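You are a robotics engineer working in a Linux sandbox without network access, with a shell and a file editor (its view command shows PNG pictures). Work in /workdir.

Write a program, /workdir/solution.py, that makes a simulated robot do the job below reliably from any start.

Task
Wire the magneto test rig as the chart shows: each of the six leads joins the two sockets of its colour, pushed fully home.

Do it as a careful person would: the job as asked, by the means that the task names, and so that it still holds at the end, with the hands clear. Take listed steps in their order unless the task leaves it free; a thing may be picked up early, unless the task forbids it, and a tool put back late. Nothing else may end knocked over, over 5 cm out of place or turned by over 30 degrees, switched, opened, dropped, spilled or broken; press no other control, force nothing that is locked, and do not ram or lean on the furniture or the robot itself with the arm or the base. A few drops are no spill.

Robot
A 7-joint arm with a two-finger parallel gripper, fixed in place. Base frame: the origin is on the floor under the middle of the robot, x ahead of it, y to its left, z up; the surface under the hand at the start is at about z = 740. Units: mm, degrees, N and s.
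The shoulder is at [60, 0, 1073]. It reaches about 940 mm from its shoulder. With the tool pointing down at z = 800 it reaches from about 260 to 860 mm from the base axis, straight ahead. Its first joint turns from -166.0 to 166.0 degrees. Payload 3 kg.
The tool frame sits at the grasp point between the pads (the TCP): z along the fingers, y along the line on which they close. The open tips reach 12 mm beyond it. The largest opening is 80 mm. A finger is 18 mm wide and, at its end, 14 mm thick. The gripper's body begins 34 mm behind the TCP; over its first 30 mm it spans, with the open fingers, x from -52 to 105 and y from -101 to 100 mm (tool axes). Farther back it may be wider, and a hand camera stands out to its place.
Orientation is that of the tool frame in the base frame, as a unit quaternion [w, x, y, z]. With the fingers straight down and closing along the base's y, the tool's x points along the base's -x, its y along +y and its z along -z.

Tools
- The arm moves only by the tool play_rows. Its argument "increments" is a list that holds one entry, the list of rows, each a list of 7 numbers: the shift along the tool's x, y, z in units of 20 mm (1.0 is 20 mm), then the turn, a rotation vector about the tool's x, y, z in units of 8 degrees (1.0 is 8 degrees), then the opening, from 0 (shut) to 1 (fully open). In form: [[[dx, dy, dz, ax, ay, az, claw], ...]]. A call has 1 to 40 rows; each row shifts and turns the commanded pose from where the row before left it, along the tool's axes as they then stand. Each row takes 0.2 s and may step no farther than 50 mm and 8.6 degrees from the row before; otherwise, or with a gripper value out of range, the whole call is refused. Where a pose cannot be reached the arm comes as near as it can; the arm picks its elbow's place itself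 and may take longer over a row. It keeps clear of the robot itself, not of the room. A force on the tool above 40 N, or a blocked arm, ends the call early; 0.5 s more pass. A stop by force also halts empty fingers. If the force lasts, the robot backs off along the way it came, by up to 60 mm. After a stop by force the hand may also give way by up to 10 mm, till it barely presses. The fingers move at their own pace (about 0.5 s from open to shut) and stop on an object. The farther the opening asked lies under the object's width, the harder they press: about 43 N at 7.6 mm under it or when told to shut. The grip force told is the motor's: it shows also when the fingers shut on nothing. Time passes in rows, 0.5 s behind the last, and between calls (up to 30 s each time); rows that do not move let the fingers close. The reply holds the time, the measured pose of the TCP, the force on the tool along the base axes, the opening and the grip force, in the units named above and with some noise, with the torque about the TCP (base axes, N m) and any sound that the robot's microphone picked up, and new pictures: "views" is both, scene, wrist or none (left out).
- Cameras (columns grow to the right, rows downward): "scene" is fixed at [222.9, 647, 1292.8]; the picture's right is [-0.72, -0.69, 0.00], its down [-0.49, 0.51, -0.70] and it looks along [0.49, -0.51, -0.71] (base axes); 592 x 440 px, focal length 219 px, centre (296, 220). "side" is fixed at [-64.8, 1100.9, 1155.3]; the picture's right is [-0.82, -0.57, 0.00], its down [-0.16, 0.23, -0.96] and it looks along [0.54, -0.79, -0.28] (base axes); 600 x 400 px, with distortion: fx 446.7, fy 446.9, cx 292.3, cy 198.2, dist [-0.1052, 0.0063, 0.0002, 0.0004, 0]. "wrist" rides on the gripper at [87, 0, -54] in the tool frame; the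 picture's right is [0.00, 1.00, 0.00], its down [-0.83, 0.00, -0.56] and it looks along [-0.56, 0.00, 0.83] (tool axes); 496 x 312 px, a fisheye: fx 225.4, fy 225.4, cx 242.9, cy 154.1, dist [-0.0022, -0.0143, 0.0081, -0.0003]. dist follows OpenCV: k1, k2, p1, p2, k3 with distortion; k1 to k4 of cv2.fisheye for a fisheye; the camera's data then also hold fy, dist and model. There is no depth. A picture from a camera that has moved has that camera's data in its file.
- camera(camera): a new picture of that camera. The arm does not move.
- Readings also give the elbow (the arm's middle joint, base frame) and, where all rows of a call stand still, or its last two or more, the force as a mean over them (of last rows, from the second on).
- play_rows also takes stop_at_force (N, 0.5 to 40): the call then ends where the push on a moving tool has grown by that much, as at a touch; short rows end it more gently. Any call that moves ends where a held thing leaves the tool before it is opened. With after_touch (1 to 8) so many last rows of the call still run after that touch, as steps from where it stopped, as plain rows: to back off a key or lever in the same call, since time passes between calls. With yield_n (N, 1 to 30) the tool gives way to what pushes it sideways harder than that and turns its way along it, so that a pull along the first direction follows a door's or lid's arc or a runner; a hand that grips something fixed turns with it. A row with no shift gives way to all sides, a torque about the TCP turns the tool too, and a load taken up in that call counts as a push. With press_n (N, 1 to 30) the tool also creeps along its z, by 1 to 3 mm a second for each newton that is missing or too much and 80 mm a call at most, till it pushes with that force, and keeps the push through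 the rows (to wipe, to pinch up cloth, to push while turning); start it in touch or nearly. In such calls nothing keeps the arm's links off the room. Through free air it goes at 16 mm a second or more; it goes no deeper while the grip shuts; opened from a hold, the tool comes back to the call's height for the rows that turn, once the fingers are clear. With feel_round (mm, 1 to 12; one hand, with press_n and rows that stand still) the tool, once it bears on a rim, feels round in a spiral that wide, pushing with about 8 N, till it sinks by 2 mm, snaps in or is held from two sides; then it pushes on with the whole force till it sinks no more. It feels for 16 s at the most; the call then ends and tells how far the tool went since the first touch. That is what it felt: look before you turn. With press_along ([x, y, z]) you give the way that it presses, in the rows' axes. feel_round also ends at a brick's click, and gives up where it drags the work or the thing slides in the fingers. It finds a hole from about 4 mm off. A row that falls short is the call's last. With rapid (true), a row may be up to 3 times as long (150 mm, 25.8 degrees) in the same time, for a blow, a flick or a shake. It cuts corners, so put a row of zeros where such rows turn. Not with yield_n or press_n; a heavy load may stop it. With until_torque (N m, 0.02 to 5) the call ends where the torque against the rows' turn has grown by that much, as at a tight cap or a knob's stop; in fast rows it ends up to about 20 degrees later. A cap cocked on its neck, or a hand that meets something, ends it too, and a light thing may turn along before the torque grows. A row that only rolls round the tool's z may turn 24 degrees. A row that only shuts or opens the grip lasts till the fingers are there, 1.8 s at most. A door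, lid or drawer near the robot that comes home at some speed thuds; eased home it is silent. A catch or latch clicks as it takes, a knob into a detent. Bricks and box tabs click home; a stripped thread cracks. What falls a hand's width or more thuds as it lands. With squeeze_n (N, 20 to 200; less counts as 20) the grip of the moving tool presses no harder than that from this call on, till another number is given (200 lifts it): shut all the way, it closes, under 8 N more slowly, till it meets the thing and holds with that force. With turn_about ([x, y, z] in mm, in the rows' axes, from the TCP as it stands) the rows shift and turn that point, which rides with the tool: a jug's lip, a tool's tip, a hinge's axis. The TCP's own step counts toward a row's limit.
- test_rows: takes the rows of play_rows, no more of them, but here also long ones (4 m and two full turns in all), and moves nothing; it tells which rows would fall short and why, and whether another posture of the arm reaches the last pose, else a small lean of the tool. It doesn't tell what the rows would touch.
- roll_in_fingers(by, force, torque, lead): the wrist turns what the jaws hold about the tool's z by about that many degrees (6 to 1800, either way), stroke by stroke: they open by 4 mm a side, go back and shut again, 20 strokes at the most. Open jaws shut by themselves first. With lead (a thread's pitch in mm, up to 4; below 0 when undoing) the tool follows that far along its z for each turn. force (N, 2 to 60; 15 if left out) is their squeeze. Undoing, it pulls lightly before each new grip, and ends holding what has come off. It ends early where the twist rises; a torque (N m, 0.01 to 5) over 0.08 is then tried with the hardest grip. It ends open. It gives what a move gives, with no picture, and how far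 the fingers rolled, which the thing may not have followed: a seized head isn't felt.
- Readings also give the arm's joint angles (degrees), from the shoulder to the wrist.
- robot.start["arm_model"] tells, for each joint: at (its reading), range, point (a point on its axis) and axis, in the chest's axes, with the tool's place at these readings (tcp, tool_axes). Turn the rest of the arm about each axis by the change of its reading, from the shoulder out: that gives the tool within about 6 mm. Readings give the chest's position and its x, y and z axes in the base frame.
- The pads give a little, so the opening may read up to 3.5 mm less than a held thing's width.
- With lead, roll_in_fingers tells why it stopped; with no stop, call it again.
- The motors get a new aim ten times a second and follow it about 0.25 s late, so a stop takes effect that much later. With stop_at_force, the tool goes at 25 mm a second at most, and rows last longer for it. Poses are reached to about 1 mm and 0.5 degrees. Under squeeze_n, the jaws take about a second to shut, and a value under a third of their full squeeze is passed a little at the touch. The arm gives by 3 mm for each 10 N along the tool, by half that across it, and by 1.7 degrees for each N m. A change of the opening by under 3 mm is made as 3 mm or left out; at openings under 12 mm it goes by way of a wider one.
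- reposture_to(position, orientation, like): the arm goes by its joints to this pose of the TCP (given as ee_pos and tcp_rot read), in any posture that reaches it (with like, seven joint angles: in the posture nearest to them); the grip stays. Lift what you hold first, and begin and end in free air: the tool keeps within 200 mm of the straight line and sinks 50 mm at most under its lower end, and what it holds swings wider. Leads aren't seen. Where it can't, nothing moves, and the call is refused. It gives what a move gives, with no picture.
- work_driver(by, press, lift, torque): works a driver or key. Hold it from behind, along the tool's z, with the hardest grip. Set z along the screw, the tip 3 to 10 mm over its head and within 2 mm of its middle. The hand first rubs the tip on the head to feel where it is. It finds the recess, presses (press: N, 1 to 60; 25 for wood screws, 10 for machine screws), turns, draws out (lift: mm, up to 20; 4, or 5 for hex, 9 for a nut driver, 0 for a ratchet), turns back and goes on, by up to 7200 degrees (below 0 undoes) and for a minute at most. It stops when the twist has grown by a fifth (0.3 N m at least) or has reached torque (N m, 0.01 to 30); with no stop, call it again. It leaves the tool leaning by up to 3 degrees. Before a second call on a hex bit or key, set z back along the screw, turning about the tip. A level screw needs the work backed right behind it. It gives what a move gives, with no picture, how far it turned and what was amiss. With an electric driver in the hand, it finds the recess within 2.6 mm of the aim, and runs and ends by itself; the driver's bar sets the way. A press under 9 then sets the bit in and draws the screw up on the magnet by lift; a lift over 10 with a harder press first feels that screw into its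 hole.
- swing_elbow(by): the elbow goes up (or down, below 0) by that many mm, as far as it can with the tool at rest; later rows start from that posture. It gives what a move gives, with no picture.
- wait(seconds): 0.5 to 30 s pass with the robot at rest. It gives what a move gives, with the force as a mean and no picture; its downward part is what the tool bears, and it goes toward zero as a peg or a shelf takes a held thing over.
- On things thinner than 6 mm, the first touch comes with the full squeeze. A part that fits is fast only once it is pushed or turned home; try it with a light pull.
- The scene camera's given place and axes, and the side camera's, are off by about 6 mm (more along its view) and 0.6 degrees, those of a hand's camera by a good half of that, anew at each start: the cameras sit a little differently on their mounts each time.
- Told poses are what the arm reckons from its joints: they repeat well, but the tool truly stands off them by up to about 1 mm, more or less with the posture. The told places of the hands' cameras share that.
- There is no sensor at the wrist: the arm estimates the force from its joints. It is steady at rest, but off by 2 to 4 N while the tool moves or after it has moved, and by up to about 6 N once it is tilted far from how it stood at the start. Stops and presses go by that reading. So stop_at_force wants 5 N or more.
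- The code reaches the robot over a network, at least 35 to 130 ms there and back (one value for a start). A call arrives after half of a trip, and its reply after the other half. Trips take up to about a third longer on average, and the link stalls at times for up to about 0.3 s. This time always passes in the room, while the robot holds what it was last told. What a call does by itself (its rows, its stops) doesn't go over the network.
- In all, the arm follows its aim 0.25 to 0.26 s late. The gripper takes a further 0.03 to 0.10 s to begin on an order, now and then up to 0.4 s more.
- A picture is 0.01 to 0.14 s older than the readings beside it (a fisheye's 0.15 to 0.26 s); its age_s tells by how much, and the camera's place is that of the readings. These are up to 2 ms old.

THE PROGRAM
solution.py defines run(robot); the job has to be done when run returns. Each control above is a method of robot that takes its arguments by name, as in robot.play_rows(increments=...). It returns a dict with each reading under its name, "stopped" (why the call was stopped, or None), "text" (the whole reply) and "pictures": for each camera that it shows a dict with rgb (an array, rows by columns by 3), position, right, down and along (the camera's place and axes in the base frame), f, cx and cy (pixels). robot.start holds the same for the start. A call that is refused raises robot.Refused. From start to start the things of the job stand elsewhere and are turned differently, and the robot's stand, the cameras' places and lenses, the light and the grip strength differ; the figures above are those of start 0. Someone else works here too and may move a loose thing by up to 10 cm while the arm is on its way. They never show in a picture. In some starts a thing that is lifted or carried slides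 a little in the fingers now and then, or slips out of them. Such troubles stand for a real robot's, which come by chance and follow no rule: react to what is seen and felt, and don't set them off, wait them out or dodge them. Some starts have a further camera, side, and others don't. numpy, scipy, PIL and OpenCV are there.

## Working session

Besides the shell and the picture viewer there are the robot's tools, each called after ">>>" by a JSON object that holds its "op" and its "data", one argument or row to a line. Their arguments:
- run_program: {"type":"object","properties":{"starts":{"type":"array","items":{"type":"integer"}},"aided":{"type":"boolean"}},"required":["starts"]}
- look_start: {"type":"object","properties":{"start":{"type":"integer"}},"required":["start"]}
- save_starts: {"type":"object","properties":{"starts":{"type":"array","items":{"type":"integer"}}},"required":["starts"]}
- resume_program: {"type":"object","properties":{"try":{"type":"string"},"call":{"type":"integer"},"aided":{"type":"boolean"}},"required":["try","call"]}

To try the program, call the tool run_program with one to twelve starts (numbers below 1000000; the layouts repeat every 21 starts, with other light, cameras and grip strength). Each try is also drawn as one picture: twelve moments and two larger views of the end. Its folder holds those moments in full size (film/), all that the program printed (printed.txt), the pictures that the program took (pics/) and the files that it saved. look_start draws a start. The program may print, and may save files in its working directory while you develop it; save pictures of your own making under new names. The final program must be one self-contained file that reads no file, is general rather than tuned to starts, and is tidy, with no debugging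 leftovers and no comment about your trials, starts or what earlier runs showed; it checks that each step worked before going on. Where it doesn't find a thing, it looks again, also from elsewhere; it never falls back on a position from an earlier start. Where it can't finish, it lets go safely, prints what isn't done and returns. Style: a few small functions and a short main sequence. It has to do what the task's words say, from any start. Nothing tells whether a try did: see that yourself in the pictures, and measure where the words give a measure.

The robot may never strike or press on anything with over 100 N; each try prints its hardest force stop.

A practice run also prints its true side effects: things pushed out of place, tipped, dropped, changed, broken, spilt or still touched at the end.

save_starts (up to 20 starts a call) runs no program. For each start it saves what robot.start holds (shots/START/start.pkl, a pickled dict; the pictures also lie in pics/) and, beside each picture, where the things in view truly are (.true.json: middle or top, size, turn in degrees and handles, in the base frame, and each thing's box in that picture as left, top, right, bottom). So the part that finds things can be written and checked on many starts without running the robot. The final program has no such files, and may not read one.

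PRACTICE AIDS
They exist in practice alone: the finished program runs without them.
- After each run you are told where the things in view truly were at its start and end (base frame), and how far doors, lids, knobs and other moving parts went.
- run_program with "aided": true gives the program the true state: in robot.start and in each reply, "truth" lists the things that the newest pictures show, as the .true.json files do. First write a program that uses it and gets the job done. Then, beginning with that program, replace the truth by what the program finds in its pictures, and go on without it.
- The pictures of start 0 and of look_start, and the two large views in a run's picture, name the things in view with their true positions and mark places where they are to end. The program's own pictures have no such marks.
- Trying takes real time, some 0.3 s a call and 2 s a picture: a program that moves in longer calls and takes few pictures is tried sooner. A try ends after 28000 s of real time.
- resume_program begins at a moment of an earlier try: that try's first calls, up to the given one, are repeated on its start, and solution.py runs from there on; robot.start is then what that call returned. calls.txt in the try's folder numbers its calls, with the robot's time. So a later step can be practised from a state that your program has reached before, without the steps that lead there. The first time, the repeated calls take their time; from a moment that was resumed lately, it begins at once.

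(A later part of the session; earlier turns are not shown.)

```bash
cd /workdir && cat src/e_plan.py; cat src/z_log.py; cat tq.sh
```

```text
# ---------------------------------------------------------------- choosing what to do

LEAD_SPAN, CORD_REACH = 310, 295


@dataclass(eq=False)
class Lead:
    """A lead that is not yet wired: its loose plugs, its empty sockets, and where it leaves a filled one."""
    colour: str
    plugs: list
    sockets: list
    anchor: np.ndarray


@dataclass(eq=False)
class Step:
    """Something to do: the poses that the hand goes down to, its whole path, and the action itself."""
    cost: float
    stops: list
    path: list
    act: callable


class Job:
    """The sockets, what the last survey showed, and how often each kind of step has been tried."""

    def __init__(self, arm, sockets):
        self.arm, self.sockets = arm, sockets
        self.survey, self.leads = None, []
        self.tries = Counter()
        self.chance = np.random.default_rng(0)

    def plugged(self):
        return [socket.place for socket in self.sockets if socket.filled]

    def pair(self, colour):
        return [socket for socket in self.sockets if socket.colour == colour]

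    def wired(self):
        return [colour for colour in COLOURS if all(socket.filled for socket in self.pair(colour))]

    def other_plugs(self, colour):
        return [plug for lead in self.leads if lead.colour != colour for plug in lead.plugs]


def push_again(job, socket, end):
    """Takes hold of a plug that stands out too far from its socket and pushes it. Tells whether it could."""
    arm, others = job.arm, [place for place in job.plugged() if place is not socket.place]
    for roll, pitch in itertools.product(socket_rolls(arm, socket), (10, 20)):
        tip = tip_in_hand(grip_pose(np.zeros(2), 1.5, 0, pitch, 0), np.zeros(2))
        pose, home = (tip_pose(tip, socket.place + (x, 0, 0), pitch, roll) for x in (BODY + PIN - min(end, 38), PIN))
        if hand_clear(home, others) and arm.can_go(*way_over(arm, pose), pose, home + (OVERTRAVEL, 0, 0, 0, 0, 0)):
            arm.opening, arm.snapped = AJAR, False
            arm.go(*way_over(arm, pose))
            if lower(arm, pose):
                set_opening(arm, 0.0)
            held = holds(arm)
            if held:
                push(arm, socket.place, tip, pitch, roll, 38)
                press(arm, SEATING_FORCE)
            release(arm)
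            return held
    return False


def check_socket(job, socket, pushed=False):
    """Looks whether a socket holds its plug, and sees that the plug is fully home."""
    for tries_left in (2, 1, 0):
        end = plug_end(look_at_socket(job.arm, socket), socket.place)
        socket.filled = end is not None
        if socket.filled and pushed:
            socket.seat = min(end, BODY + (2 if job.arm.snapped else .5))
        socket.home = socket.filled and end <= socket.seat + 2
        if socket.home or not socket.filled or not tries_left:
            return
        pushed = push_again(job, socket, end)


def miscounted(job, colour):
    """Whether the plugs of a colour on the bench do not match its empty sockets."""
    plugs, empty = job.survey.plugs(colour), sum(not socket.filled for socket in job.pair(colour))
    return not sum(plug.score > .78 and plug.place[0] < -35 for plug in plugs) <= empty <= len(plugs)


def take_stock(job):
    """Finds the leads that are not yet wired, looking again where plugs are missing or left over."""
    job.survey, job.leads = survey_bench(job.arm, 0), []
    doubtful = [socket for socket in job.sockets if miscounted(job, socket.colour)]
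    for socket in doubtful:
        check_socket(job, socket)
    if doubtful:
        job.survey = survey_bench(job.arm, job.chance.choice([-60, 60]))
    for colour in COLOURS:
        empty = [socket for socket in job.pair(colour) if not socket.filled]
        anchor = next((socket.place - (38, 0, 0) for socket in job.pair(colour) if socket.filled), None)
        if empty:
            root = np.array([-150, 0]) if anchor is None else anchor
            plugs = job.survey.plugs(colour)[:len(empty)] or job.survey.cord_end(colour, root)
            for plug in plugs:
                plug.cord = job.survey.cord(plug)
            job.leads.append(Lead(colour, plugs, empty, anchor))


def strain(arm, place, yaw, pitch=0):
    """Grows as a pose nears the limits of the arm's reach and of its wrist."""
    spoke = place[:2] - arm.shoulder
    turn = yaw - bearing(spoke)
    radius = np.linalg.norm(spoke) - 4 * pitch * heading(turn)[0]
    return max(0, 320 - radius, radius - 720) / 4 + max(0, -100 - turn, turn - 190) / 2


def clutter(job, colour, spot, radius):
    """Grows with the cords and plugs of other colours that lie round a spot, most with leads that are wired."""
    around = np.mgrid[-radius:radius + 1:3, -radius:radius + 1:3].reshape(2, -1).T
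    cords = sum(job.survey.at(name, spot + around) * (800 if name in job.wired() else 200)
                for name in COLOURS if name != colour)
    plugs = sum(max(0, radius + 25 - np.linalg.norm(plug.place - spot)) / 2 for plug in job.other_plugs(colour))
    return np.average(cords, weights=(1.01 * radius - np.hypot(*around.T)).clip(0)) + plugs


def under_fingers(job, plug, place, yaw):
    """How much of cords, of wired leads and of other plugs lies where the fingers come down and close."""
    along, across = (grid.ravel() for grid in np.mgrid[-13:10:2, -27:28:2])
    places = place + np.outer(along, heading(yaw)) + np.outer(across, heading(yaw + 90))
    own = job.survey.at(plug.colour, places) * (abs(across) > 10)
    cords = np.maximum(job.survey.others_at(plug.colour, places), own)
    wired = sum((job.survey.at(colour, place + 1.25 * (places - place)) > .25).sum() for colour in job.wired())
    plugs = sum(((np.abs((places - other.place) @ heading(other.yaw) - 2) < 22)
                 & (np.abs((places - other.place) @ heading(other.yaw + 90)) < 6)).sum()
                for lead in job.leads for other in lead.plugs if other is not plug)
    return (cords > .35).sum(), wired, plugs


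def hand_poses(arm, place, facing, clearance, plugged):
    """The poses, as (cost, pose), in which the hand can take something that lies along facing."""
    for yaw, pitch in itertools.product(facing + 180 * np.arange(-2, 4), (10, 0, 20, 28, -15)):
        effort = strain(arm, place, yaw, pitch)
        for roll in (0, -5 * np.sign(heading(yaw)[1])) if effort < 40 else ():
            pose = grip_pose(place, clearance, yaw, pitch, roll)
            if all(hand_clear(raised(pose, z), plugged) for z in (pose[2], LOOK_Z)):
                shallowness = max(0, clearance + abs(pitch) / 6 + abs(roll) / 3 - 5)
                yield effort + abs(pitch - 10) / 4 + 8 * shallowness, pose
                break


def plug_grips(job, lead):
    """The ways to take one of a lead's plugs by its body, the best first."""
    found = []
    for plug, skew in itertools.product(lead.plugs, (0, 13, -13)):
        cords, wired, plugs = under_fingers(job, plug, plug.place, plug.yaw + skew)
        clearance, trouble = 1.5 if cords < 3 else 4.5, abs(skew) / 2 + min(cords, 30) + 2 * wired
        if plug.score and plugs < 3:
            found += [Grip(plug, pose, plug.yaw + skew, 0, clearance, cords + wired > 0, cost + trouble)
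                      for cost, pose in hand_poses(job.arm, plug.place, plug.yaw + skew, clearance, job.plugged())]
    return sorted((grip for grip in found if grip.cost < 75), key=lambda grip: grip.cost)


def cord_grips(job, lead):
    """The ways to take a lead by its cord near one of its plugs, the best first."""
    found = []
    for plug, index in itertools.product(lead.plugs, range(7, 26, 2)):
        place, facing = plug.cord[index], bearing(plug.cord[index - 2] - plug.cord[index + 2])
        cords, wired, plugs = under_fingers(job, plug, place, facing)
        if job.survey.at(lead.colour, plug.cord[index - 1:index + 2]).min() > .3 and not plugs:
            poses = sorted(hand_poses(job.arm, place, facing, .3, job.plugged()), key=lambda pair: pair[0])
            trouble = 3 * (cords + wired) + index
            found += [Grip(plug, pose, facing, index * CORD_STEP, .3, cords + wired > 0, cost + trouble)
                      for cost, pose in poses[:3]]
    return sorted(found, key=lambda grip: grip.cost)


def socket_rolls(arm, socket):
    """The leans of the hand that may be needed to reach a socket."""
    spoke = socket.place[:2] - arm.shoulder
    return np.sign(spoke[1]) * np.array([0, 6, 12, 16, 20] if np.linalg.norm(spoke) > 740 else [0])


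def burden(job, lead, plug):
    """Grows with the cords that lie on top of a lead, the more the nearer they lie to the given plug."""
    cord = np.concatenate([plug.cord] + [other.cord[::-1] for other in lead.plugs if other is not plug])
    covered = (job.survey.others_at(lead.colour, cord) - job.survey.at(lead.colour, cord)).clip(0)
    return min(40, 3 * CORD_STEP * covered @ (1 - np.arange(len(cord)) * CORD_STEP / 400))


def slants(job, lead, socket):
    """The lines along which a loose lead can be laid out before a socket, as (cost, slant), the best first.

    They put the second plug down in the open, best on the side of the second socket, and the farther
    from the table's edge the likelier it is that another lead is dragged along.
    """
    best = 62 + min(burden(job, lead, plug) for plug in lead.plugs) / 4
    side, found = np.sign(np.mean([own.place[1] for own in lead.sockets]) - socket.place[1]), []
    for way, angle in itertools.product((-1, 1), range(58, 77, 4)):
        spot = socket.place[:2] - (370 - 1.2 * angle) * heading(way * (angle - 12))
        cost = strain(job.arm, spot, bearing(spot - job.arm.shoulder)) + clutter(job, lead.colour, spot, 54)
        found.append((cost + abs(angle - best) / 2 + 40 * (way == side) + max(0, abs(spot[1]) - 420), way * angle))
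    return sorted(found)


def carry(lead, grip, socket, goal, slant):
    """The poses that bring a gripped plug before a socket with its cord lifted off the other leads."""
    lifted, arrival = raised(grip.pose, 100), stand_off(socket, 95)
    if lead.anchor is not None:
        between = (lifted + arrival) / 2
        top = np.array([-115, (between[1] + lead.anchor[1]) / 2, 215, between[3], 0, 0])
        return [lifted, top, arrival]
    middle = np.minimum(np.mean([plug.place for plug in lead.plugs], 0), (-150, 300))
    touch_down = goal[:2] - LEAD_SPAN * heading(slant) + 60 * heading(slant / 2)
    pitch = min(goal[4], 10)
    laying = [np.array([*touch_down + run * heading(slant), z, slant / 2, pitch, 0])
              for run, z in ((0, HANG_Z), (10, 300), (110, 235), (195, 145))]
    return [lifted, np.array([*middle, HANG_Z, (grip.pose[3] + slant / 2) / 2, pitch, 0]), *laying, arrival]


def wire(job, grip, way, socket, roll):
    tip = pick(job.arm, grip)
    job.arm.ease(*way[:2], within=6)
    job.arm.go(*way[2:], step=25)
    tip, pitch = sight_plug(job.arm, socket, tip, grip.pose[4], roll, job.plugged())
    if not push_home(job.arm, socket, tip, pitch, roll):
        push_again(job, socket, BODY + 2)
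    check_socket(job, socket, pushed=True)


def wirings(job, lead):
    """The steps that take one of a lead's plugs to a socket."""
    grips = [grip for grip in plug_grips(job, lead)
             if abs(wrapped(grip.pose[3] - grip.facing)) < 90 and grip.pose[4] >= 0]
    burdens = {plug: burden(job, lead, plug) for plug in lead.plugs}
    for socket in lead.sockets:
        lines = slants(job, lead, socket)[:4] if lead.anchor is None else [(0, 0)]
        for grip, roll in itertools.product(grips[:16], socket_rolls(job.arm, socket)):
            tip = tip_in_hand(grip.pose, grip.plug.place)
            goal, home, beyond = (tip_pose(tip, socket.place + (x, 0, 0), grip.pose[4], roll)
                                  for x in (-15, PIN, PIN + OVERTRAVEL))
            if hand_clear(home, job.plugged()):
                effort = grip.cost + burdens[grip.plug] + abs(roll) / 2 + strain(job.arm, goal, 0, goal[4]) / 2
                for cost, slant in lines:
                    way = carry(lead, grip, socket, goal, slant)
                    yield Step(effort + cost, [grip.pose, beyond], [grip.pose, *way, stand_off(socket, 52), beyond],
                               functools.partial(wire, job, grip, way, socket, roll))


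def open_spots(job, lead, plug):
    """Where a plug can be laid down, as (cost, spot, the way its pin then points), the best first."""
    ends = [other.place for other in lead.plugs if other is not plug] if lead.anchor is None else [lead.anchor[:2]]
    root, found = ends[0] if ends else plug.cord[-1], []
    for spot in np.mgrid[-240:-149:30, -420:421:30].reshape(2, -1).T:
        outward, azimuth = spot - root, bearing(spot - job.arm.shoulder)
        if 160 < np.linalg.norm(outward) < 330:
            cost = (clutter(job, lead.colour, spot, 36) + np.linalg.norm(spot - plug.place) / 8
                    + 40 * (outward[1] * (plug.cord[20] - root)[1] < 0) + 2 * strain(job.arm, spot, azimuth))
            found += [(cost + abs(bend) / 4, spot, facing) for bend in (0, 25, 50)
                      for facing in [bearing(outward) - bend * np.sign(outward[1])] if -85 < facing - azimuth < 170]
    return sorted(found, key=lambda entry: entry[0])


def shift(arm, grip, way):
    pick(arm, grip)
    arm.ease(*way[:-1])
    set_down(arm, way[-1])


def shiftings(job, lead):
    """The steps that lay one of a lead's plugs down in the open."""
    spots = {plug: open_spots(job, lead, plug) for plug in lead.plugs}
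    for grip in plug_grips(job, lead)[:6] + cord_grips(job, lead)[:15]:
        for cost, spot, facing in spots[grip.plug][:60]:
            goal = np.array([*spot - grip.offset * heading(facing), *grip.pose[2:]])
            goal[3] += wrapped(facing - grip.facing)
            height, lead_in = max(100, .8 * grip.offset), max(0, grip.offset / 2 - 30) * heading(facing)
            way = [raised(grip.pose, height), raised(goal, height) + (*lead_in, 0, 0, 0, 0), raised(goal, 40), goal]
            slack = lead.anchor is None or all(np.linalg.norm(pose[:3] - lead.anchor) < CORD_REACH - grip.offset
                                               for pose in way[1:])
            if slack and strain(job.arm, goal, goal[3]) < 25 and hand_clear(goal, job.plugged()):
                yield Step(grip.cost + cost, [grip.pose, goal], [grip.pose, *way],
                           functools.partial(shift, job.arm, grip, way))


def rakings(job, lead):
    """The steps that rake a lead out from the rig near one of its plugs."""
    for plug, index, pitch in itertools.product(lead.plugs, range(5, 22), (12, 20, 28)):
        x, y = plug.cord[index]
        edge = plug.cord[max(index - 3, 0):index + 4, 0].max()
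        start = low_pose((min(edge + 15, -17.5), y), 1.2, 0, pitch)
        end = low_pose((min(x - 60, -160), y), 1.2, 0, 5)
        if x > -170 and hand_clear(start, job.plugged()):
            foot = start[:2] + np.mgrid[-5:10:2, -15:16:3].reshape(2, -1).T
            swept = sum(max(0, 55 - np.linalg.norm(other.place - (at, (y + plug.place[1]) / 2)))
                        for other in job.other_plugs(lead.colour) for at in (-60, -100, -140))
            cost = (abs(index * CORD_STEP - 55) / 3 + 4 * max(0, edge + 12 - start[0]) + swept / 5 + pitch / 10
                    + sum(job.survey.at(colour, foot).sum() for colour in COLOURS)
                    + strain(job.arm, plug.place, 0) + strain(job.arm, start, 0, pitch))
            yield Step(cost / 4, [start, end], [start, end], functools.partial(rake, job.arm, start, end))


def handy_plugs(job, lead, plugged):
    """The plugs of a lead that lie far enough from the rig, with plugs in the given sockets, for a good grip."""
    return [plug for plug in lead.plugs
            if any(cost < 25 for cost, _ in hand_poses(job.arm, plug.place, plug.yaw, 1.5, plugged))]


def harm(job, lead):
    """Grows with the other leads whose handy plugs would lie under a lead's loop once it is wired."""
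    low, high = sorted(socket.place[1] for socket in job.pair(lead.colour))
    total = 0
    for other in (other for other in job.leads if other is not lead and other.plugs):
        buried = [plug.place[0] > .35 * (high - low) - 195 and low - 35 < plug.place[1] < high + 35
                  for plug in handy_plugs(job, other, job.plugged()) or other.plugs]
        total += 130 * all(buried) + 15 * any(buried)
    return total


def precedence(job, lead):
    """What each kind of step adds to its cost for a lead.

    A lead is finished once begun. Then come those that the rig or the other leads' plugs would pen in,
    and then those that lie nearest to it and bury no other.
    """
    if lead.anchor is not None:
        return {wirings: 0, shiftings: 100, rakings: 280}
    if not handy_plugs(job, lead, job.plugged()):
        return {rakings: 300, wirings: 380, shiftings: 400}
    if not handy_plugs(job, lead, [socket.place for socket in job.sockets if socket.colour != lead.colour]):
        return {wirings: 380 + harm(job, lead), rakings: 470, shiftings: 500}
    distance = -np.mean([plug.cord[:, 0] for plug in lead.plugs])
    return {wirings: 480 + distance / 4 + min(harm(job, lead), 150), shiftings: 680, rakings: 800}


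def next_step(job):
    """Does the cheapest step that is within reach. Steps that were tried in vain grow dearer."""
    arm, steps, out_of_reach = job.arm, [], Counter()
    for lead in (lead for lead in job.leads if lead.plugs):
        for kind, base in precedence(job, lead).items():
            key = lead.colour, len(lead.sockets), kind
            steps += [(base + step.cost + job.tries[key] * job.chance.uniform(70, 90), key, step)
                      for step in kind(job, lead)]
    reachable = functools.cache(lambda pose: arm.can_go(*way_over(arm, np.array(pose)), pose))
    for _, key, step in sorted(steps, key=lambda entry: entry[0]):
        if out_of_reach[key] < 12 and all(reachable(tuple(pose.round())) for pose in step.stops):
            if arm.can_go(*way_over(arm, step.path[0]), *step.path):
                job.tries[key] += 1
                return step.act()
            out_of_reach[key] += 1
    raise Trouble('no lead can be got at')


def check_all(job):
    """Looks at every socket once more, and tells whether all plugs are home."""
    for socket in sorted(job.sockets, key=lambda socket: socket.place[1] * -np.sign(job.arm.pose[1])):
        check_socket(job, socket)
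    return all(socket.home for socket in job.sockets)


def run(robot):
    arm = Arm(robot)
    try:
        face_rig(arm)
        job = Job(arm, measure_sockets(arm))
    except Trouble as trouble:
        print(f'No lead is wired: {trouble}.')
        return
    for _ in range(36):
        try:
            if len(job.plugged()) < len(job.sockets):
                take_stock(job)
                next_step(job)
            elif check_all(job):
                break
        except (Trouble, robot.Refused) as trouble:
            print(f'Trying again: {trouble}.')
            let_go(arm)
            withdraw(arm, afresh=True)
    withdraw(arm)
    missing = [colour for colour in COLOURS if not all(socket.home for socket in job.pair(colour))]
    print(f"Not wired: {', '.join(missing)}." if missing else 'All six leads are wired.')


import pickle as _pk
_LOG=[]; _OUT=open('trace.txt','w')
def _say(*a): print(*a,file=_OUT,flush=True)
_N=[0]
def _f(v): return '['+' '.join(f'{x:.0f}' for x in v)+']'
def _wrap(name,before=None,after=None,owner=None):
    g=getattr(owner,name) if owner else globals()[name]
    def h(*a,**k):
        if before: before(*a,**k)
        try: r=g(*a,**k)
        except Trouble as t:
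            if not getattr(t,'said',0): _say('  !!',name,t); t.said=1
            raise
        if after: after(r,*a,**k)
        return r
    if owner: setattr(owner,name,h)
    else: globals()[name]=h
_ARM=[]
def _keep(tag,**k): _LOG.append(dict(tag=tag,**k))
_VIEWS=[]
_wrap('look',after=lambda r,a:_VIEWS.append((r.picture,r.place,r.axes,a.pose)),owner=Arm)
def _cg(r,a,*p): _N[0]+=1
_wrap('can_go',after=_cg,owner=Arm)
def _played(r,a,rows,**k):
    h=a.reading.get('heard')
    if h or not r or 'feel_round' in k:
        st=str(a.reading['stopped']); st='stop' if 'as was ask' in st else 'LIMIT'+st[st.index(' at '):][:8] if 'passed its' in st else st[:40]
        _say('    ',_f(a.pose),h or '','|',st,'gap',a.gap,'F',_f(a.reading['contact_force']))
_wrap('play',after=_played,owner=Arm)
_SV=[]
def _surveyed(r,a,s): _SV[:]=[v for v in _VIEWS[_SV0[0]:]]
_SV0=[0]
_wrap('survey_bench',before=lambda a,s:_SV0.__setitem__(0,len(_VIEWS)),after=_surveyed)
def _looked(r,job):
    n=len([l for l in _LOG if l['tag']=='survey'])
    _keep('survey',views=list(_SV),filled=[s.filled for s in job.sockets],pose=job.arm.pose,clock=job.arm.reading['clock'])
    _say(f"S{n} t={job.arm.reading['clock']:.0f} n={_N[0]}",' '.join(l.colour[0]+''.join(f'({p.place[0]:.0f},{p.place[1]:.0f},{p.yaw:.0f})'+('?' if p.score<.75 else '') for p in l.plugs) for l in job.leads)); _N[0]=0
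_wrap('take_stock',after=_looked)
def _cal(r,a):
    _keep('cal',S=[(s.colour,s.place) for s in r],origin=a.origin,axes=a.axes,mount=a.mount,views=list(_VIEWS)); _say('cal',a.origin.round(1),a.mount.round(2),len(_VIEWS),'views')
_wrap('measure_sockets',after=_cal)
_wrap('pick',before=lambda a,g:_say('  pick',g.plug.colour,_f(g.pose),'clr',g.clearance,f'off {g.offset} cost {g.cost:.0f}'),
      after=lambda r,a,g:_keep('held',colour=g.plug.colour,tip=r,gap=a.gap))
_wrap('aim_at_plug',after=lambda r,a,g:_keep('close',views=_VIEWS[-1:],r=r))
_wrap('aim_at_cord',after=lambda r,a,g:_keep('close',views=_VIEWS[-1:],r=r))
_wrap('wire',before=lambda j,g,w,s,r:_say(f'  wire {s.colour} {s.place[1]:.0f} roll {r}'+(f' slant {2*w[2][3]:.0f}' if len(w)>5 else '')))
_wrap('shift',before=lambda a,g,w:_say('  shift to',_f(w[-1])))
_wrap('push_home')
_wrap('sight_plug',before=lambda a,s,t,p,r,k:_keep('push',colour=s.colour,socket=s.place,tip=t,pitch=p,roll=r))
def _hp(r,vs,t,p):
    _keep('inhand',views=[(v.picture,v.place,v.axes) for v in vs]); rise=(r[0]-t)@tool_axes([0,0,0,0,p,0])[2]
    if abs(p-r[1])>3 or abs(rise+.7)>2.5 or r[0] is t: _say(f'  tilt {p-r[1]:.1f} rise {rise:.1f}')
_wrap('held_plug',after=_hp)
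_wrap('push',after=lambda r,a,*k:_keep('pushed',pose=a.pose,snapped=a.snapped))
_wrap('feel_for_hole',before=lambda a,s,t,p,r:_say('  feel',t.round(1)))
_wrap('rake',before=lambda a,s,e:_say('  rake',_f(s),_f(e)))
_wrap('next_step')
_wrap('look_from',after=lambda r,a,p:r or _say('  no view',_f(a.pose),_f(a.reading['joint angles'])))
_wrap('set_opening',after=lambda r,a,o:o==0 and not(10<a.gap<12 or 1<a.gap<4) and _say('    gap',a.gap))
_g=Arm.go
def _go(a,*p,**k):
    try: _g(a,*p,**k)
    except Trouble as t:
        _say('  !! go',t,_f(p[-1]),'at',_f(a.pose),'q',_f(a.reading['joint angles'])); t.said=1; raise
Arm.go=_go
_wrap('plug_end',after=lambda r,v,s:(print(f'    end {s[1]:.0f}:',r,file=_OUT,end='\n' if r is None or r>26.5 else '',flush=True),_keep('end',socket=s,r=r,views=_VIEWS[-1:])))
_wrap('lift_clear',after=lambda r,a,g:(r or _say('    caught'),_keep('caught',colour=g.plug.colour,r=not r,views=_VIEWS[-2:])))
_wrap('unwind',before=lambda a,p:a.stretched and _say('  stretched',_f(a.pose),_f(a.reading['joint angles'])),after=lambda r,a,p:(abs(a.reading['joint angles'][2])>40 or a.reading['stopped']) and _say('  unwound to',_f(a.reading['joint angles']),a.reading['stopped']),owner=Arm)
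_wrap('push_again',before=lambda j,s,e:_say('  push_again',_f(s.place),e))
_wrap('check_all',after=lambda r,j:_say('\ncheck_all',r,round(j.arm.reading['clock'])))
_run=run
def run(robot):
    try: _run(robot)
    finally: _pk.dump(_LOG,open('log.pkl','wb'))
# only the unusual lines of a trace
for r in "$@"; do echo "== $r"; sed -e 's/    end -\?[0-9]*: 2[0-6]\.[0-9]*//g' runs/$r/trace.txt | awk '/^S[0-9]/{s=$1; if ($0 ~ /\?/) q=q" "s; next} /^  wire/{w=$0; next} /^  pick/{p=$0; if ($0 !~ /off 0/) print s,p; next} /snap \| stop/{next} /^cal/{print;next} /^ *$/{next} {if (w!="") {print s,w,p; w=""}; print s,$0} END{print "low score:",q}' | cut -c1-170; done
```

>>> {"op": "run_program", "data": {
  "starts": [131,152,173,142,163,184,138,143,145,141,137,144]
}}

```text
start 131: the program ran to its end; ended at 907 s after 659 calls; force stops 0; side effects: none; picture: runs/044_start131/film.png
truly, at the start (base frame, mm): orange lead middle [740.0, 17.0, 742.0]; orange plug middle [835.0, 151.0, 746.0], turned -78.0 degrees; orange plug middle [649.0, -121.0, 746.0], turned -68.0 degrees; blue lead middle [752.0, 36.0, 744.0]; blue plug middle [902.0, 105.0, 746.0], turned -30.0 degrees; blue plug middle [596.0, -15.0, 746.0], turned 111.0 degrees; red lead middle [615.0, 65.0, 742.0]; red plug middle [709.0, 201.0, 746.0], turned -17.0 degrees; red plug middle [521.0, -71.0, 746.0], turned -9.0 degrees; yellow lead middle [338.0, -369.0, 744.0]; yellow plug middle [429.0, -232.0, 746.0], turned -69.0 degrees; yellow plug middle [251.0, -510.0, 746.0], turned -122.0 degrees; green lead middle [357.0, -396.0, 742.0]; green plug middle [471.0, -280.0, 746.0], turned 141.0 degrees; green plug middle [218.0, -479.0, 746.0], turned -96.0 degrees; white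 lead middle [492.0, -292.0, 742.0]
truly, at the end (base frame, mm): orange lead middle [807.0, 19.0, 761.0]; orange plug middle [906.0, 35.0, 785.0], turned 42.0 degrees; orange plug middle [840.0, -31.0, 785.0], turned 12.0 degrees; blue lead middle [691.0, -71.0, 765.0]; blue plug middle [803.0, -68.0, 785.0], turned -154.0 degrees; blue plug middle [680.0, -191.0, 785.0], turned -175.0 degrees; red lead middle [684.0, -63.0, 764.0]; red plug middle [717.0, -154.0, 785.0], turned -77.0 degrees; red plug middle [766.0, -105.0, 785.0], turned 0.0 degrees; yellow lead middle [534.0, -231.0, 763.0]; yellow plug middle [520.0, -351.0, 785.0], turned 141.0 degrees; yellow plug middle [643.0, -228.0, 785.0], turned 87.0 degrees; green lead middle [524.0, -223.0, 763.0]; green plug middle [607.0, -264.0, 785.0], turned -70.0 degrees; green plug middle [557.0, -314.0, 785.0], turned 51.0 degrees; white lead middle [397.0, -353.0, 763.0]
All six leads are wired.

start 152: the program ran to its end; ended at 1111 s after 747 calls; force stops 1, the hardest at 44 N; side effects: none; picture: runs/044_start152/film.png
truly, at the start (base frame, mm): orange lead middle [740.0, 17.0, 742.0]; orange plug middle [835.0, 151.0, 746.0], turned -78.0 degrees; orange plug middle [649.0, -120.0, 746.0], turned -68.0 degrees; blue lead middle [752.0, 36.0, 744.0]; blue plug middle [902.0, 105.0, 746.0], turned -30.0 degrees; blue plug middle [596.0, -15.0, 746.0], turned 111.0 degrees; red lead middle [615.0, 66.0, 742.0]; red plug middle [708.0, 201.0, 746.0], turned -17.0 degrees; red plug middle [521.0, -71.0, 746.0], turned -9.0 degrees; yellow lead middle [338.0, -369.0, 744.0]; yellow plug middle [429.0, -232.0, 746.0], turned -69.0 degrees; yellow plug middle [251.0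, -510.0, 746.0], turned -122.0 degrees; green lead middle [357.0, -396.0, 742.0]; green plug middle [471.0, -279.0, 746.0], turned 141.0 degrees; green plug middle [218.0, -479.0, 746.0], turned -96.0 degrees; white lead middle [492.0, -292.0, 742.0]
truly, at the end (base frame, mm): orange lead middle [807.0, 20.0, 761.0]; orange plug middle [906.0, 35.0, 785.0], turned 44.0 degrees; orange plug middle [840.0, -31.0, 785.0], turned -10.0 degrees; blue lead middle [691.0, -71.0, 765.0]; blue plug middle [803.0, -68.0, 785.0], turned -95.0 degrees; blue plug middle [680.0, -191.0, 785.0], turned 88.0 degrees; red lead middle [684.0, -63.0, 764.0]; red plug middle [717.0, -154.0, 785.0], turned -93.0 degrees; red plug middle [766.0, -104.0, 785.0], turned -16.0 degrees; yellow lead middle [534.0, -230.0, 763.0]; yellow plug middle [520.0, -350.0, 785.0], turned -49.0 degrees; yellow plug middle [643.0, -227.0, 785.0], turned 53.0 degrees; green lead middle [525.0, -223.0, 763.0]; green plug middle [607.0, -264.0, 785.0], turned -60.0 degrees; green plug middle [557.0, -314.0, 785.0], turned 138.0 degrees; white lead middle [393.0, -358.0, 766.0]
Trying again: the white plug did not go in.
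All six leads are wired.

start 173: the program ran to its end; ended at 938 s after 658 calls; force stops 0; side effects: none; picture: runs/044_start173/film.png
truly, at the start (base frame, mm): orange lead middle [740.0, 17.0, 742.0]; orange plug middle [835.0, 151.0, 746.0], turned -78.0 degrees; orange plug middle [649.0, -120.0, 746.0], turned -68.0 degrees; blue lead middle [752.0, 36.0, 744.0]; blue plug middle [902.0, 105.0, 746.0], turned -30.0 degrees; blue plug middle [596.0, -15.0, 746.0], turned 111.0 degrees; red lead middle [615.0, 66.0, 742.0]; red plug middle [708.0, 201.0, 746.0], turned -17.0 degrees; red plug middle [521.0, -71.0, 746.0], turned -9.0 degrees; yellow lead middle [338.0, -369.0, 744.0]; yellow plug middle [429.0, -232.0, 746.0], turned -69.0 degrees; yellow plug middle [251.0, -510.0, 746.0], turned -122.0 degrees; green lead middle [357.0, -396.0, 742.0]; green plug middle [471.0, -279.0, 746.0], turned 141.0 degrees; green plug middle [218.0, -479.0, 746.0], turned -96.0 degrees; white lead middle [492.0, -292.0, 742.0]
truly, at the end (base frame, mm): orange lead middle [807.0, 19.0, 761.0]; orange plug middle [906.0, 35.0, 785.0], turned 43.0 degrees; orange plug middle [840.0, -31.0, 785.0], turned 47.0 degrees; blue lead middle [691.0, -71.0, 765.0]; blue plug middle [803.0, -68.0, 785.0], turned -138.0 degrees; blue plug middle [680.0, -191.0, 785.0], turned 98.0 degrees; red lead middle [685.0, -63.0, 764.0]; red plug middle [717.0, -154.0, 785.0], turned -92.0 degrees; red plug middle [767.0, -104.0, 785.0], turned 48.0 degrees; yellow lead middle [534.0, -231.0, 763.0]; yellow plug middle [520.0, -351.0, 785.0], turned 137.0 degrees; yellow plug middle [643.0, -228.0, 785.0], turned 53.0 degrees; green lead middle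 [525.0, -223.0, 763.0]; green plug middle [607.0, -264.0, 785.0], turned -110.0 degrees; green plug middle [557.0, -314.0, 785.0], turned 72.0 degrees; white lead middle [397.0, -353.0, 763.0]
All six leads are wired.

start 142: the program ran to its end; ended at 972 s after 717 calls; force stops 0; side effects: none; picture: runs/044_start142/film.png
truly, at the start (base frame, mm): orange lead middle [590.0, 526.0, 742.0]; orange plug middle [575.0, 690.0, 746.0], turned 28.0 degrees; orange plug middle [632.0, 367.0, 746.0], turned -178.0 degrees; blue lead middle [562.0, 430.0, 742.0]; blue plug middle [523.0, 591.0, 746.0], turned 102.0 degrees; blue plug middle [604.0, 271.0, 746.0], turned 137.0 degrees; red lead middle [492.0, 531.0, 742.0]; red plug middle [459.0, 692.0, 746.0], turned 29.0 degrees; red plug middle [525.0, 369.0, 746.0], turned 37.0 degrees; yellow lead middle [452.0, -39.0, 742.0]; yellow plug middle [407.0, 120.0, 746.0], turned -179.0 degrees; yellow plug middle [497.0, -198.0, 746.0], turned -178.0 degrees; green lead middle [504.0, 80.0, 742.0]; green plug middle [528.0, 242.0, 746.0], turned 87.0 degrees; green plug middle [506.0, -83.0, 746.0], turned -150.0 degrees; white lead middle [542.0, 87.0, 744.0]
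truly, at the end (base frame, mm): orange lead middle [608.0, 533.0, 760.0]; orange plug middle [666.0, 615.0, 785.0], turned 88.0 degrees; orange plug middle [666.0, 522.0, 785.0], turned 81.0 degrees; blue lead middle [591.0, 390.0, 763.0]; blue plug middle [666.0, 296.0, 785.0], turned -77.0 degrees; blue plug middle [666.0, 470.0, 785.0], turned 113.0 degrees; red lead middle [579.0, 391.0, 763.0]; red plug middle [666.0, 348.0, 785.0], turned -83.0 degrees; red plug middle [666.0, 418.0, 785.0], turned 109.0 degrees; yellow lead middle [587.0, 161.0, 770.0]; yellow plug middle [666.0, 244.0, 785.0], turned -77.0 degrees; yellow plug middle [666.0, 70.0, 785.0], turned -140.0 degrees; green lead middle [579.0, 163.0, 763.0]; green plug middle [666.0, 122.0, 785.0], turned 30.0 degrees; green plug middle [666.0, 192.0, 785.0], turned 108.0 degrees; white lead middle [580.0, -18.0, 763.0]
All six leads are wired.

start 163: the program ran to its end; ended at 936 s after 692 calls; force stops 0; side effects: none; picture: runs/044_start163/film.png
truly, at the start (base frame, mm): orange lead middle [590.0, 526.0, 742.0]; orange plug middle [575.0, 690.0, 746.0], turned 28.0 degrees; orange plug middle [632.0, 367.0, 746.0], turned -178.0 degrees; blue lead middle [562.0, 430.0, 742.0]; blue plug middle [523.0, 591.0, 746.0], turned 102.0 degrees; blue plug middle [604.0, 271.0, 746.0], turned 137.0 degrees; red lead middle [492.0, 531.0, 742.0]; red plug middle [459.0, 692.0, 746.0], turned 29.0 degrees; red plug middle [525.0, 369.0, 746.0], turned 37.0 degrees; yellow lead middle [452.0, -39.0, 742.0]; yellow plug middle [407.0, 120.0, 746.0], turned -179.0 degrees; yellow plug middle [497.0, -198.0, 746.0], turned -178.0 degrees; green lead middle [504.0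, 80.0, 742.0]; green plug middle [528.0, 242.0, 746.0], turned 87.0 degrees; green plug middle [506.0, -83.0, 746.0], turned -150.0 degrees; white lead middle [542.0, 87.0, 744.0]
truly, at the end (base frame, mm): orange lead middle [609.0, 532.0, 761.0]; orange plug middle [666.0, 615.0, 785.0], turned 89.0 degrees; orange plug middle [666.0, 522.0, 785.0], turned 68.0 degrees; blue lead middle [590.0, 390.0, 763.0]; blue plug middle [666.0, 296.0, 785.0], turned -149.0 degrees; blue plug middle [666.0, 470.0, 785.0], turned 175.0 degrees; red lead middle [578.0, 387.0, 764.0]; red plug middle [666.0, 348.0, 785.0], turned -64.0 degrees; red plug middle [666.0, 418.0, 785.0], turned -50.0 degrees; yellow lead middle [586.0, 161.0, 771.0]; yellow plug middle [666.0, 244.0, 785.0], turned -142.0 degrees; yellow plug middle [666.0, 70.0, 785.0], turned -112.0 degrees; green lead middle [579.0, 163.0, 763.0]; green plug middle [666.0, 122.0, 785.0], turned -66.0 degrees; green plug middle [666.0, 192.0, 785.0], turned 169.0 degrees; white lead middle [580.0, -18.0, 764.0]
All six leads are wired.

start 184: the program ran to its end; ended at 957 s after 711 calls; force stops 3, the hardest at 51 N; side effects: none; picture: runs/044_start184/film.png
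truly, at the start (base frame, mm): orange lead middle [590.0, 526.0, 742.0]; orange plug middle [575.0, 690.0, 746.0], turned 28.0 degrees; orange plug middle [632.0, 367.0, 746.0], turned -178.0 degrees; blue lead middle [562.0, 430.0, 742.0]; blue plug middle [523.0, 591.0, 746.0], turned 102.0 degrees; blue plug middle [604.0, 271.0, 746.0], turned 137.0 degrees; red lead middle [492.0, 531.0, 742.0]; red plug middle [459.0, 692.0, 746.0], turned 29.0 degrees; red plug middle [525.0, 369.0, 746.0], turned 37.0 degrees; yellow lead middle [452.0, -39.0, 742.0]; yellow plug middle [407.0, 120.0, 746.0], turned -179.0 degrees; yellow plug middle [497.0, -198.0, 746.0], turned -178.0 degrees; green lead middle [504.0, 80.0, 742.0]; green plug middle [528.0, 242.0, 746.0], turned 87.0 degrees; green plug middle [506.0, -83.0, 746.0], turned -150.0 degrees; white lead middle [542.0, 87.0, 744.0]
truly, at the end (base frame, mm): orange lead middle [608.0, 533.0, 760.0]; orange plug middle [666.0, 615.0, 785.0], turned 89.0 degrees; orange plug middle [666.0, 522.0, 785.0], turned 106.0 degrees; blue lead middle [590.0, 390.0, 763.0]; blue plug middle [666.0, 296.0, 785.0], turned 143.0 degrees; blue plug middle [666.0, 470.0, 785.0], turned 100.0 degrees; red lead middle [578.0, 387.0, 764.0]; red plug middle [666.0, 348.0, 785.0], turned -78.0 degrees; red plug middle [666.0, 418.0, 785.0], turned 78.0 degrees; yellow lead middle [587.0, 162.0, 770.0]; yellow plug middle [666.0, 244.0, 785.0], turned -6.0 degrees; yellow plug middle [666.0, 70.0, 785.0], turned -149.0 degrees; green lead middle [579.0, 163.0, 764.0]; green plug middle [666.0, 192.0, 785.0], turned -71.0 degrees; green plug middle [666.0, 122.0, 785.0], turned -48.0 degrees; white lead middle [580.0, -18.0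, 764.0]
All six leads are wired.

start 138: the program ran to its end; ended at 1164 s after 817 calls; force stops 1, the hardest at 40 N; side effects: none; picture: runs/044_start138/film.png
truly, at the start (base frame, mm): orange lead middle [644.0, 76.0, 742.0]; orange plug middle [773.0, 178.0, 746.0], turned -29.0 degrees; orange plug middle [514.0, -27.0, 746.0], turned -17.0 degrees; blue lead middle [704.0, 173.0, 742.0]; blue plug middle [816.0, 294.0, 746.0], turned 120.0 degrees; blue plug middle [592.0, 51.0, 746.0], turned 122.0 degrees; red lead middle [590.0, 185.0, 742.0]; red plug middle [679.0, 324.0, 746.0], turned -15.0 degrees; red plug middle [500.0, 46.0, 746.0], turned -8.0 degrees; yellow lead middle [236.0, -236.0, 742.0]; yellow plug middle [315.0, -91.0, 746.0], turned 137.0 degrees; yellow plug middle [157.0, -380.0, 746.0], turned 138.0 degrees; green lead middle [354.0, -295.0, 742.0]; green plug middle [479.0, -186.0, 746.0], turned -105.0 degrees; green plug middle [230.0, -403.0, 746.0], turned -72.0 degrees; white lead middle [434.0, -186.0, 742.0]
truly, at the end (base frame, mm): orange lead middle [735.0, 91.0, 762.0]; orange plug middle [835.0, 105.0, 785.0], turned -103.0 degrees; orange plug middle [769.0, 40.0, 785.0], turned 117.0 degrees; blue lead middle [623.0, -1.0, 762.0]; blue plug middle [610.0, -120.0, 785.0], turned -123.0 degrees; blue plug middle [733.0, 3.0, 785.0], turned 47.0 degrees; red lead middle [599.0, -32.0, 763.0]; red plug middle [696.0, -34.0, 785.0], turned -110.0 degrees; red plug middle [646.0, -83.0, 785.0], turned 42.0 degrees; yellow lead middle [463.0, -160.0, 763.0]; yellow plug middle [450.0, -280.0, 785.0], turned -133.0 degrees; yellow plug middle [573.0, -157.0, 785.0], turned 58.0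 degrees; green lead middle [454.0, -152.0, 763.0]; green plug middle [536.0, -194.0, 785.0], turned -157.0 degrees; green plug middle [486.0, -243.0, 785.0], turned 131.0 degrees; white lead middle [326.0, -282.0, 763.0]
Trying again: something lies beside the green lead.
Trying again: something lies beside the green lead.
Trying again: something lies beside the green lead.
All six leads are wired.

start 143: the program ran to its end; ended at 929 s after 638 calls; force stops 0; side effects: none; picture: runs/044_start143/film.png
truly, at the start (base frame, mm): orange lead middle [599.0, 436.0, 742.0]; orange plug middle [560.0, 596.0, 746.0], turned 37.0 degrees; orange plug middle [639.0, 275.0, 746.0], turned 49.0 degrees; blue lead middle [508.0, 506.0, 742.0]; blue plug middle [507.0, 671.0, 746.0], turned 163.0 degrees; blue plug middle [510.0, 341.0, 746.0], turned 165.0 degrees; red lead middle [420.0, 361.0, 742.0]; red plug middle [441.0, 525.0, 746.0], turned 10.0 degrees; red plug middle [399.0, 198.0, 746.0], turned 18.0 degrees; yellow lead middle [429.0, -43.0, 742.0]; yellow plug middle [430.0, 122.0, 746.0], turned 165.0 degrees; yellow plug middle [428.0, -208.0, 746.0], turned 166.0 degrees; green lead middle [559.0, -35.0, 742.0]; green plug middle [511.0, 123.0, 746.0], turned 48.0 degrees; green plug middle [607.0, -192.0, 746.0], turned 43.0 degrees; white lead middle [505.0, 38.0, 742.0]
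truly, at the end (base frame, mm): orange lead middle [607.0, 483.0, 760.0]; orange plug middle [666.0, 565.0, 785.0], turned -71.0 degrees; orange plug middle [666.0, 472.0, 785.0], turned 68.0 degrees; blue lead middle [589.0, 339.0, 764.0]; blue plug middle [666.0, 246.0, 785.0], turned 72.0 degrees; blue plug middle [666.0, 420.0, 785.0], turned -98.0 degrees; red lead middle [579.0, 340.0, 764.0]; red plug middle [666.0, 298.0, 785.0], turned -70.0 degrees; red plug middle [666.0, 368.0, 785.0], turned 106.0 degrees; yellow lead middle [587.0, 112.0, 771.0]; yellow plug middle [666.0, 20.0, 785.0], turned 75.0 degrees; yellow plug middle [666.0, 194.0, 785.0], turned 97.0 degrees; green lead middle [579.0, 113.0, 763.0]; green plug middle [666.0, 142.0, 785.0], turned -74.0 degrees; green plug middle [666.0, 72.0, 785.0], turned 98.0 degrees; white lead middle [580.0, -69.0, 763.0]
All six leads are wired.

start 145: the program ran to its end; ended at 968 s after 700 calls; force stops 0; side effects: none; picture: runs/044_start145/film.png
truly, at the start (base frame, mm): orange lead middle [582.0, 326.0, 742.0]; orange plug middle [545.0, 487.0, 746.0], turned 36.0 degrees; orange plug middle [620.0, 165.0, 746.0], turned 48.0 degrees; blue lead middle [620.0, 481.0, 742.0]; blue plug middle [617.0, 646.0, 746.0], turned 164.0 degrees; blue plug middle [623.0, 316.0, 746.0], turned 166.0 degrees; red lead middle [424.0, 428.0, 742.0]; red plug middle [449.0, 591.0, 746.0], turned 9.0 degrees; red plug middle [399.0, 265.0, 746.0], turned 16.0 degrees; yellow lead middle [535.0, 118.0, 742.0]; yellow plug middle [532.0, 283.0, 746.0], turned 167.0 degrees; yellow plug middle [539.0, -47.0, 746.0], turned 168.0 degrees; green lead middle [599.0, 106.0, 742.0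]; green plug middle [576.0, 270.0, 746.0], turned 39.0 degrees; green plug middle [622.0, -57.0, 746.0], turned 34.0 degrees; white lead middle [580.0, -53.0, 742.0]
truly, at the end (base frame, mm): orange lead middle [605.0, 484.0, 762.0]; orange plug middle [666.0, 565.0, 785.0], turned 89.0 degrees; orange plug middle [666.0, 472.0, 785.0], turned -55.0 degrees; blue lead middle [589.0, 340.0, 766.0]; blue plug middle [666.0, 420.0, 785.0], turned -48.0 degrees; blue plug middle [666.0, 246.0, 785.0], turned 121.0 degrees; red lead middle [579.0, 339.0, 764.0]; red plug middle [666.0, 298.0, 785.0], turned 48.0 degrees; red plug middle [666.0, 368.0, 785.0], turned 89.0 degrees; yellow lead middle [590.0, 112.0, 764.0]; yellow plug middle [666.0, 20.0, 785.0], turned 66.0 degrees; yellow plug middle [666.0, 194.0, 785.0], turned 176.0 degrees; green lead middle [578.0, 112.0, 764.0]; green plug middle [666.0, 142.0, 785.0], turned -34.0 degrees; green plug middle [666.0, 72.0, 785.0], turned 102.0 degrees; white lead middle [580.0, -69.0, 763.0]
All six leads are wired.

start 141: the program ran to its end; ended at 1080 s after 771 calls; force stops 1, the hardest at 40 N; side effects: none; picture: runs/044_start141/film.png
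truly, at the start (base frame, mm): orange lead middle [397.0, 521.0, 742.0]; orange plug middle [418.0, 685.0, 746.0], turned 86.0 degrees; orange plug middle [391.0, 357.0, 746.0], turned 122.0 degrees; blue lead middle [410.0, 521.0, 744.0]; blue plug middle [372.0, 681.0, 746.0], turned 102.0 degrees; blue plug middle [450.0, 361.0, 746.0], turned 19.0 degrees; red lead middle [326.0, 559.0, 742.0]; red plug middle [322.0, 724.0, 746.0], turned 19.0 degrees; red plug middle [330.0, 394.0, 746.0], turned 27.0 degrees; yellow lead middle [256.0, 128.0, 742.0]; yellow plug middle [261.0, 293.0, 746.0], turned 164.0 degrees; yellow plug middle [251.0, -37.0, 746.0], turned 165.0 degrees; green lead middle [414.0, -45.0, 744.0]; green plug middle [489.0, 101.0, 746.0], turned -123.0 degrees; green plug middle [355.0, -199.0, 746.0], turned 164.0 degrees; white lead middle [451.0, 65.0, 742.0]
truly, at the end (base frame, mm): orange lead middle [457.0, 534.0, 760.0]; orange plug middle [516.0, 615.0, 785.0], turned -69.0 degrees; orange plug middle [516.0, 522.0, 785.0], turned 90.0 degrees; blue lead middle [472.0, 370.0, 764.0]; blue plug middle [516.0, 470.0, 785.0], turned -19.0 degrees; blue plug middle [516.0, 296.0, 785.0], turned 119.0 degrees; red lead middle [429.0, 388.0, 763.0]; red plug middle [516.0, 348.0, 785.0], turned -85.0 degrees; red plug middle [516.0, 418.0, 785.0], turned -107.0 degrees; yellow lead middle [437.0, 163.0, 769.0]; yellow plug middle [516.0, 70.0, 785.0], turned 27.0 degrees; yellow plug middle [516.0, 244.0, 785.0], turned 135.0 degrees; green lead middle [429.0, 164.0, 763.0]; green plug middle [516.0, 192.0, 785.0], turned -87.0 degrees; green plug middle [516.0, 122.0, 785.0], turned 97.0 degrees; white lead middle [430.0, -20.0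, 763.0]
Trying again: the hand was stopped on its way.
Trying again: the hand was stopped on its way.
All six leads are wired.

start 137: the program ran to its end; ended at 1258 s after 858 calls; force stops 0; side effects: none; picture: runs/044_start137/film.png
truly, at the start (base frame, mm): orange lead middle [491.0, 444.0, 742.0]; orange plug middle [494.0, 609.0, 746.0], turned 22.0 degrees; orange plug middle [490.0, 279.0, 746.0], turned 34.0 degrees; blue lead middle [450.0, 446.0, 742.0]; blue plug middle [442.0, 611.0, 746.0], turned 165.0 degrees; blue plug middle [458.0, 282.0, 746.0], turned 167.0 degrees; red lead middle [398.0, 538.0, 742.0]; red plug middle [413.0, 702.0, 746.0], turned 12.0 degrees; red plug middle [382.0, 373.0, 746.0], turned 20.0 degrees; yellow lead middle [405.0, -76.0, 744.0]; yellow plug middle [467.0, 75.0, 746.0], turned -120.0 degrees; yellow plug middle [370.0, -237.0, 746.0], turned 40.0 degrees; green lead middle [349.0, 30.0, 742.0]; green plug middle [371.0, 194.0, 746.0], turned 24.0 degrees; green plug middle [326.0, -133.0, 746.0], turned 18.0 degrees; white lead middle [430.0, -11.0, 742.0]
truly, at the end (base frame, mm): orange lead middle [457.0, 483.0, 762.0]; orange plug middle [516.0, 565.0, 785.0], turned -27.0 degrees; orange plug middle [516.0, 472.0, 785.0], turned -5.0 degrees; blue lead middle [449.0, 324.0, 772.0]; blue plug middle [516.0, 420.0, 785.0], turned -67.0 degrees; blue plug middle [516.0, 246.0, 785.0], turned -162.0 degrees; red lead middle [431.0, 344.0, 762.0]; red plug middle [516.0, 368.0, 785.0], turned 65.0 degrees; red plug middle [516.0, 298.0, 785.0], turned 178.0 degrees; yellow lead middle [439.0, 112.0, 765.0]; yellow plug middle [516.0, 20.0, 785.0], turned 12.0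 degrees; yellow plug middle [516.0, 194.0, 785.0], turned 94.0 degrees; green lead middle [429.0, 113.0, 763.0]; green plug middle [516.0, 72.0, 785.0], turned -31.0 degrees; green plug middle [516.0, 142.0, 785.0], turned 172.0 degrees; white lead middle [430.0, -68.0, 763.0]
Trying again: something lies behind the cord.
Trying again: the orange lead was not gripped well.
Trying again: the blue lead was not gripped well.
All six leads are wired.

start 144: the program ran to its end; ended at 972 s after 699 calls; force stops 0; side effects: none; picture: runs/044_start144/film.png
truly, at the start (base frame, mm): orange lead middle [479.0, 578.0, 742.0]; orange plug middle [484.0, 743.0, 746.0], turned 21.0 degrees; orange plug middle [474.0, 413.0, 746.0], turned 33.0 degrees; blue lead middle [339.0, 606.0, 742.0]; blue plug middle [347.0, 771.0, 746.0], turned 90.0 degrees; blue plug middle [328.0, 442.0, 746.0], turned 107.0 degrees; red lead middle [315.0, 679.0, 742.0]; red plug middle [301.0, 843.0, 746.0], turned 51.0 degrees; red plug middle [327.0, 514.0, 746.0], turned 65.0 degrees; yellow lead middle [310.0, 53.0, 742.0]; yellow plug middle [272.0, 214.0, 746.0], turned 179.0 degrees; yellow plug middle [348.0, -107.0, 746.0], turned 180.0 degrees; green lead middle [425.0, 232.0, 742.0]; green plug middle [384.0, 392.0, 746.0], turned 46.0 degrees; green plug middle [466.0, 73.0, 746.0], turned 40.0 degrees; white lead middle [342.0, 210.0, 742.0]
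truly, at the end (base frame, mm): orange lead middle [457.0, 635.0, 760.0]; orange plug middle [516.0, 622.0, 785.0], turned -105.0 degrees; orange plug middle [516.0, 715.0, 785.0], turned -91.0 degrees; blue lead middle [474.0, 468.0, 766.0]; blue plug middle [516.0, 396.0, 785.0], turned -81.0 degrees; blue plug middle [516.0, 570.0, 785.0], turned 95.0 degrees; red lead middle [430.0, 489.0, 763.0]; red plug middle [516.0, 518.0, 785.0], turned -96.0 degrees; red plug middle [516.0, 448.0, 785.0], turned 105.0 degrees; yellow lead middle [437.0, 262.0, 770.0]; yellow plug middle [516.0, 344.0, 785.0], turned -94.0 degrees; yellow plug middle [516.0, 170.0, 785.0], turned -123.0 degrees; green lead middle [428.0, 263.0, 763.0]; green plug middle [516.0, 292.0, 785.0], turned -59.0 degrees; green plug middle [516.0, 222.0, 785.0], turned 95.0 degrees; white lead middle [430.0, 81.0, 763.0]
All six leads are wired.
```

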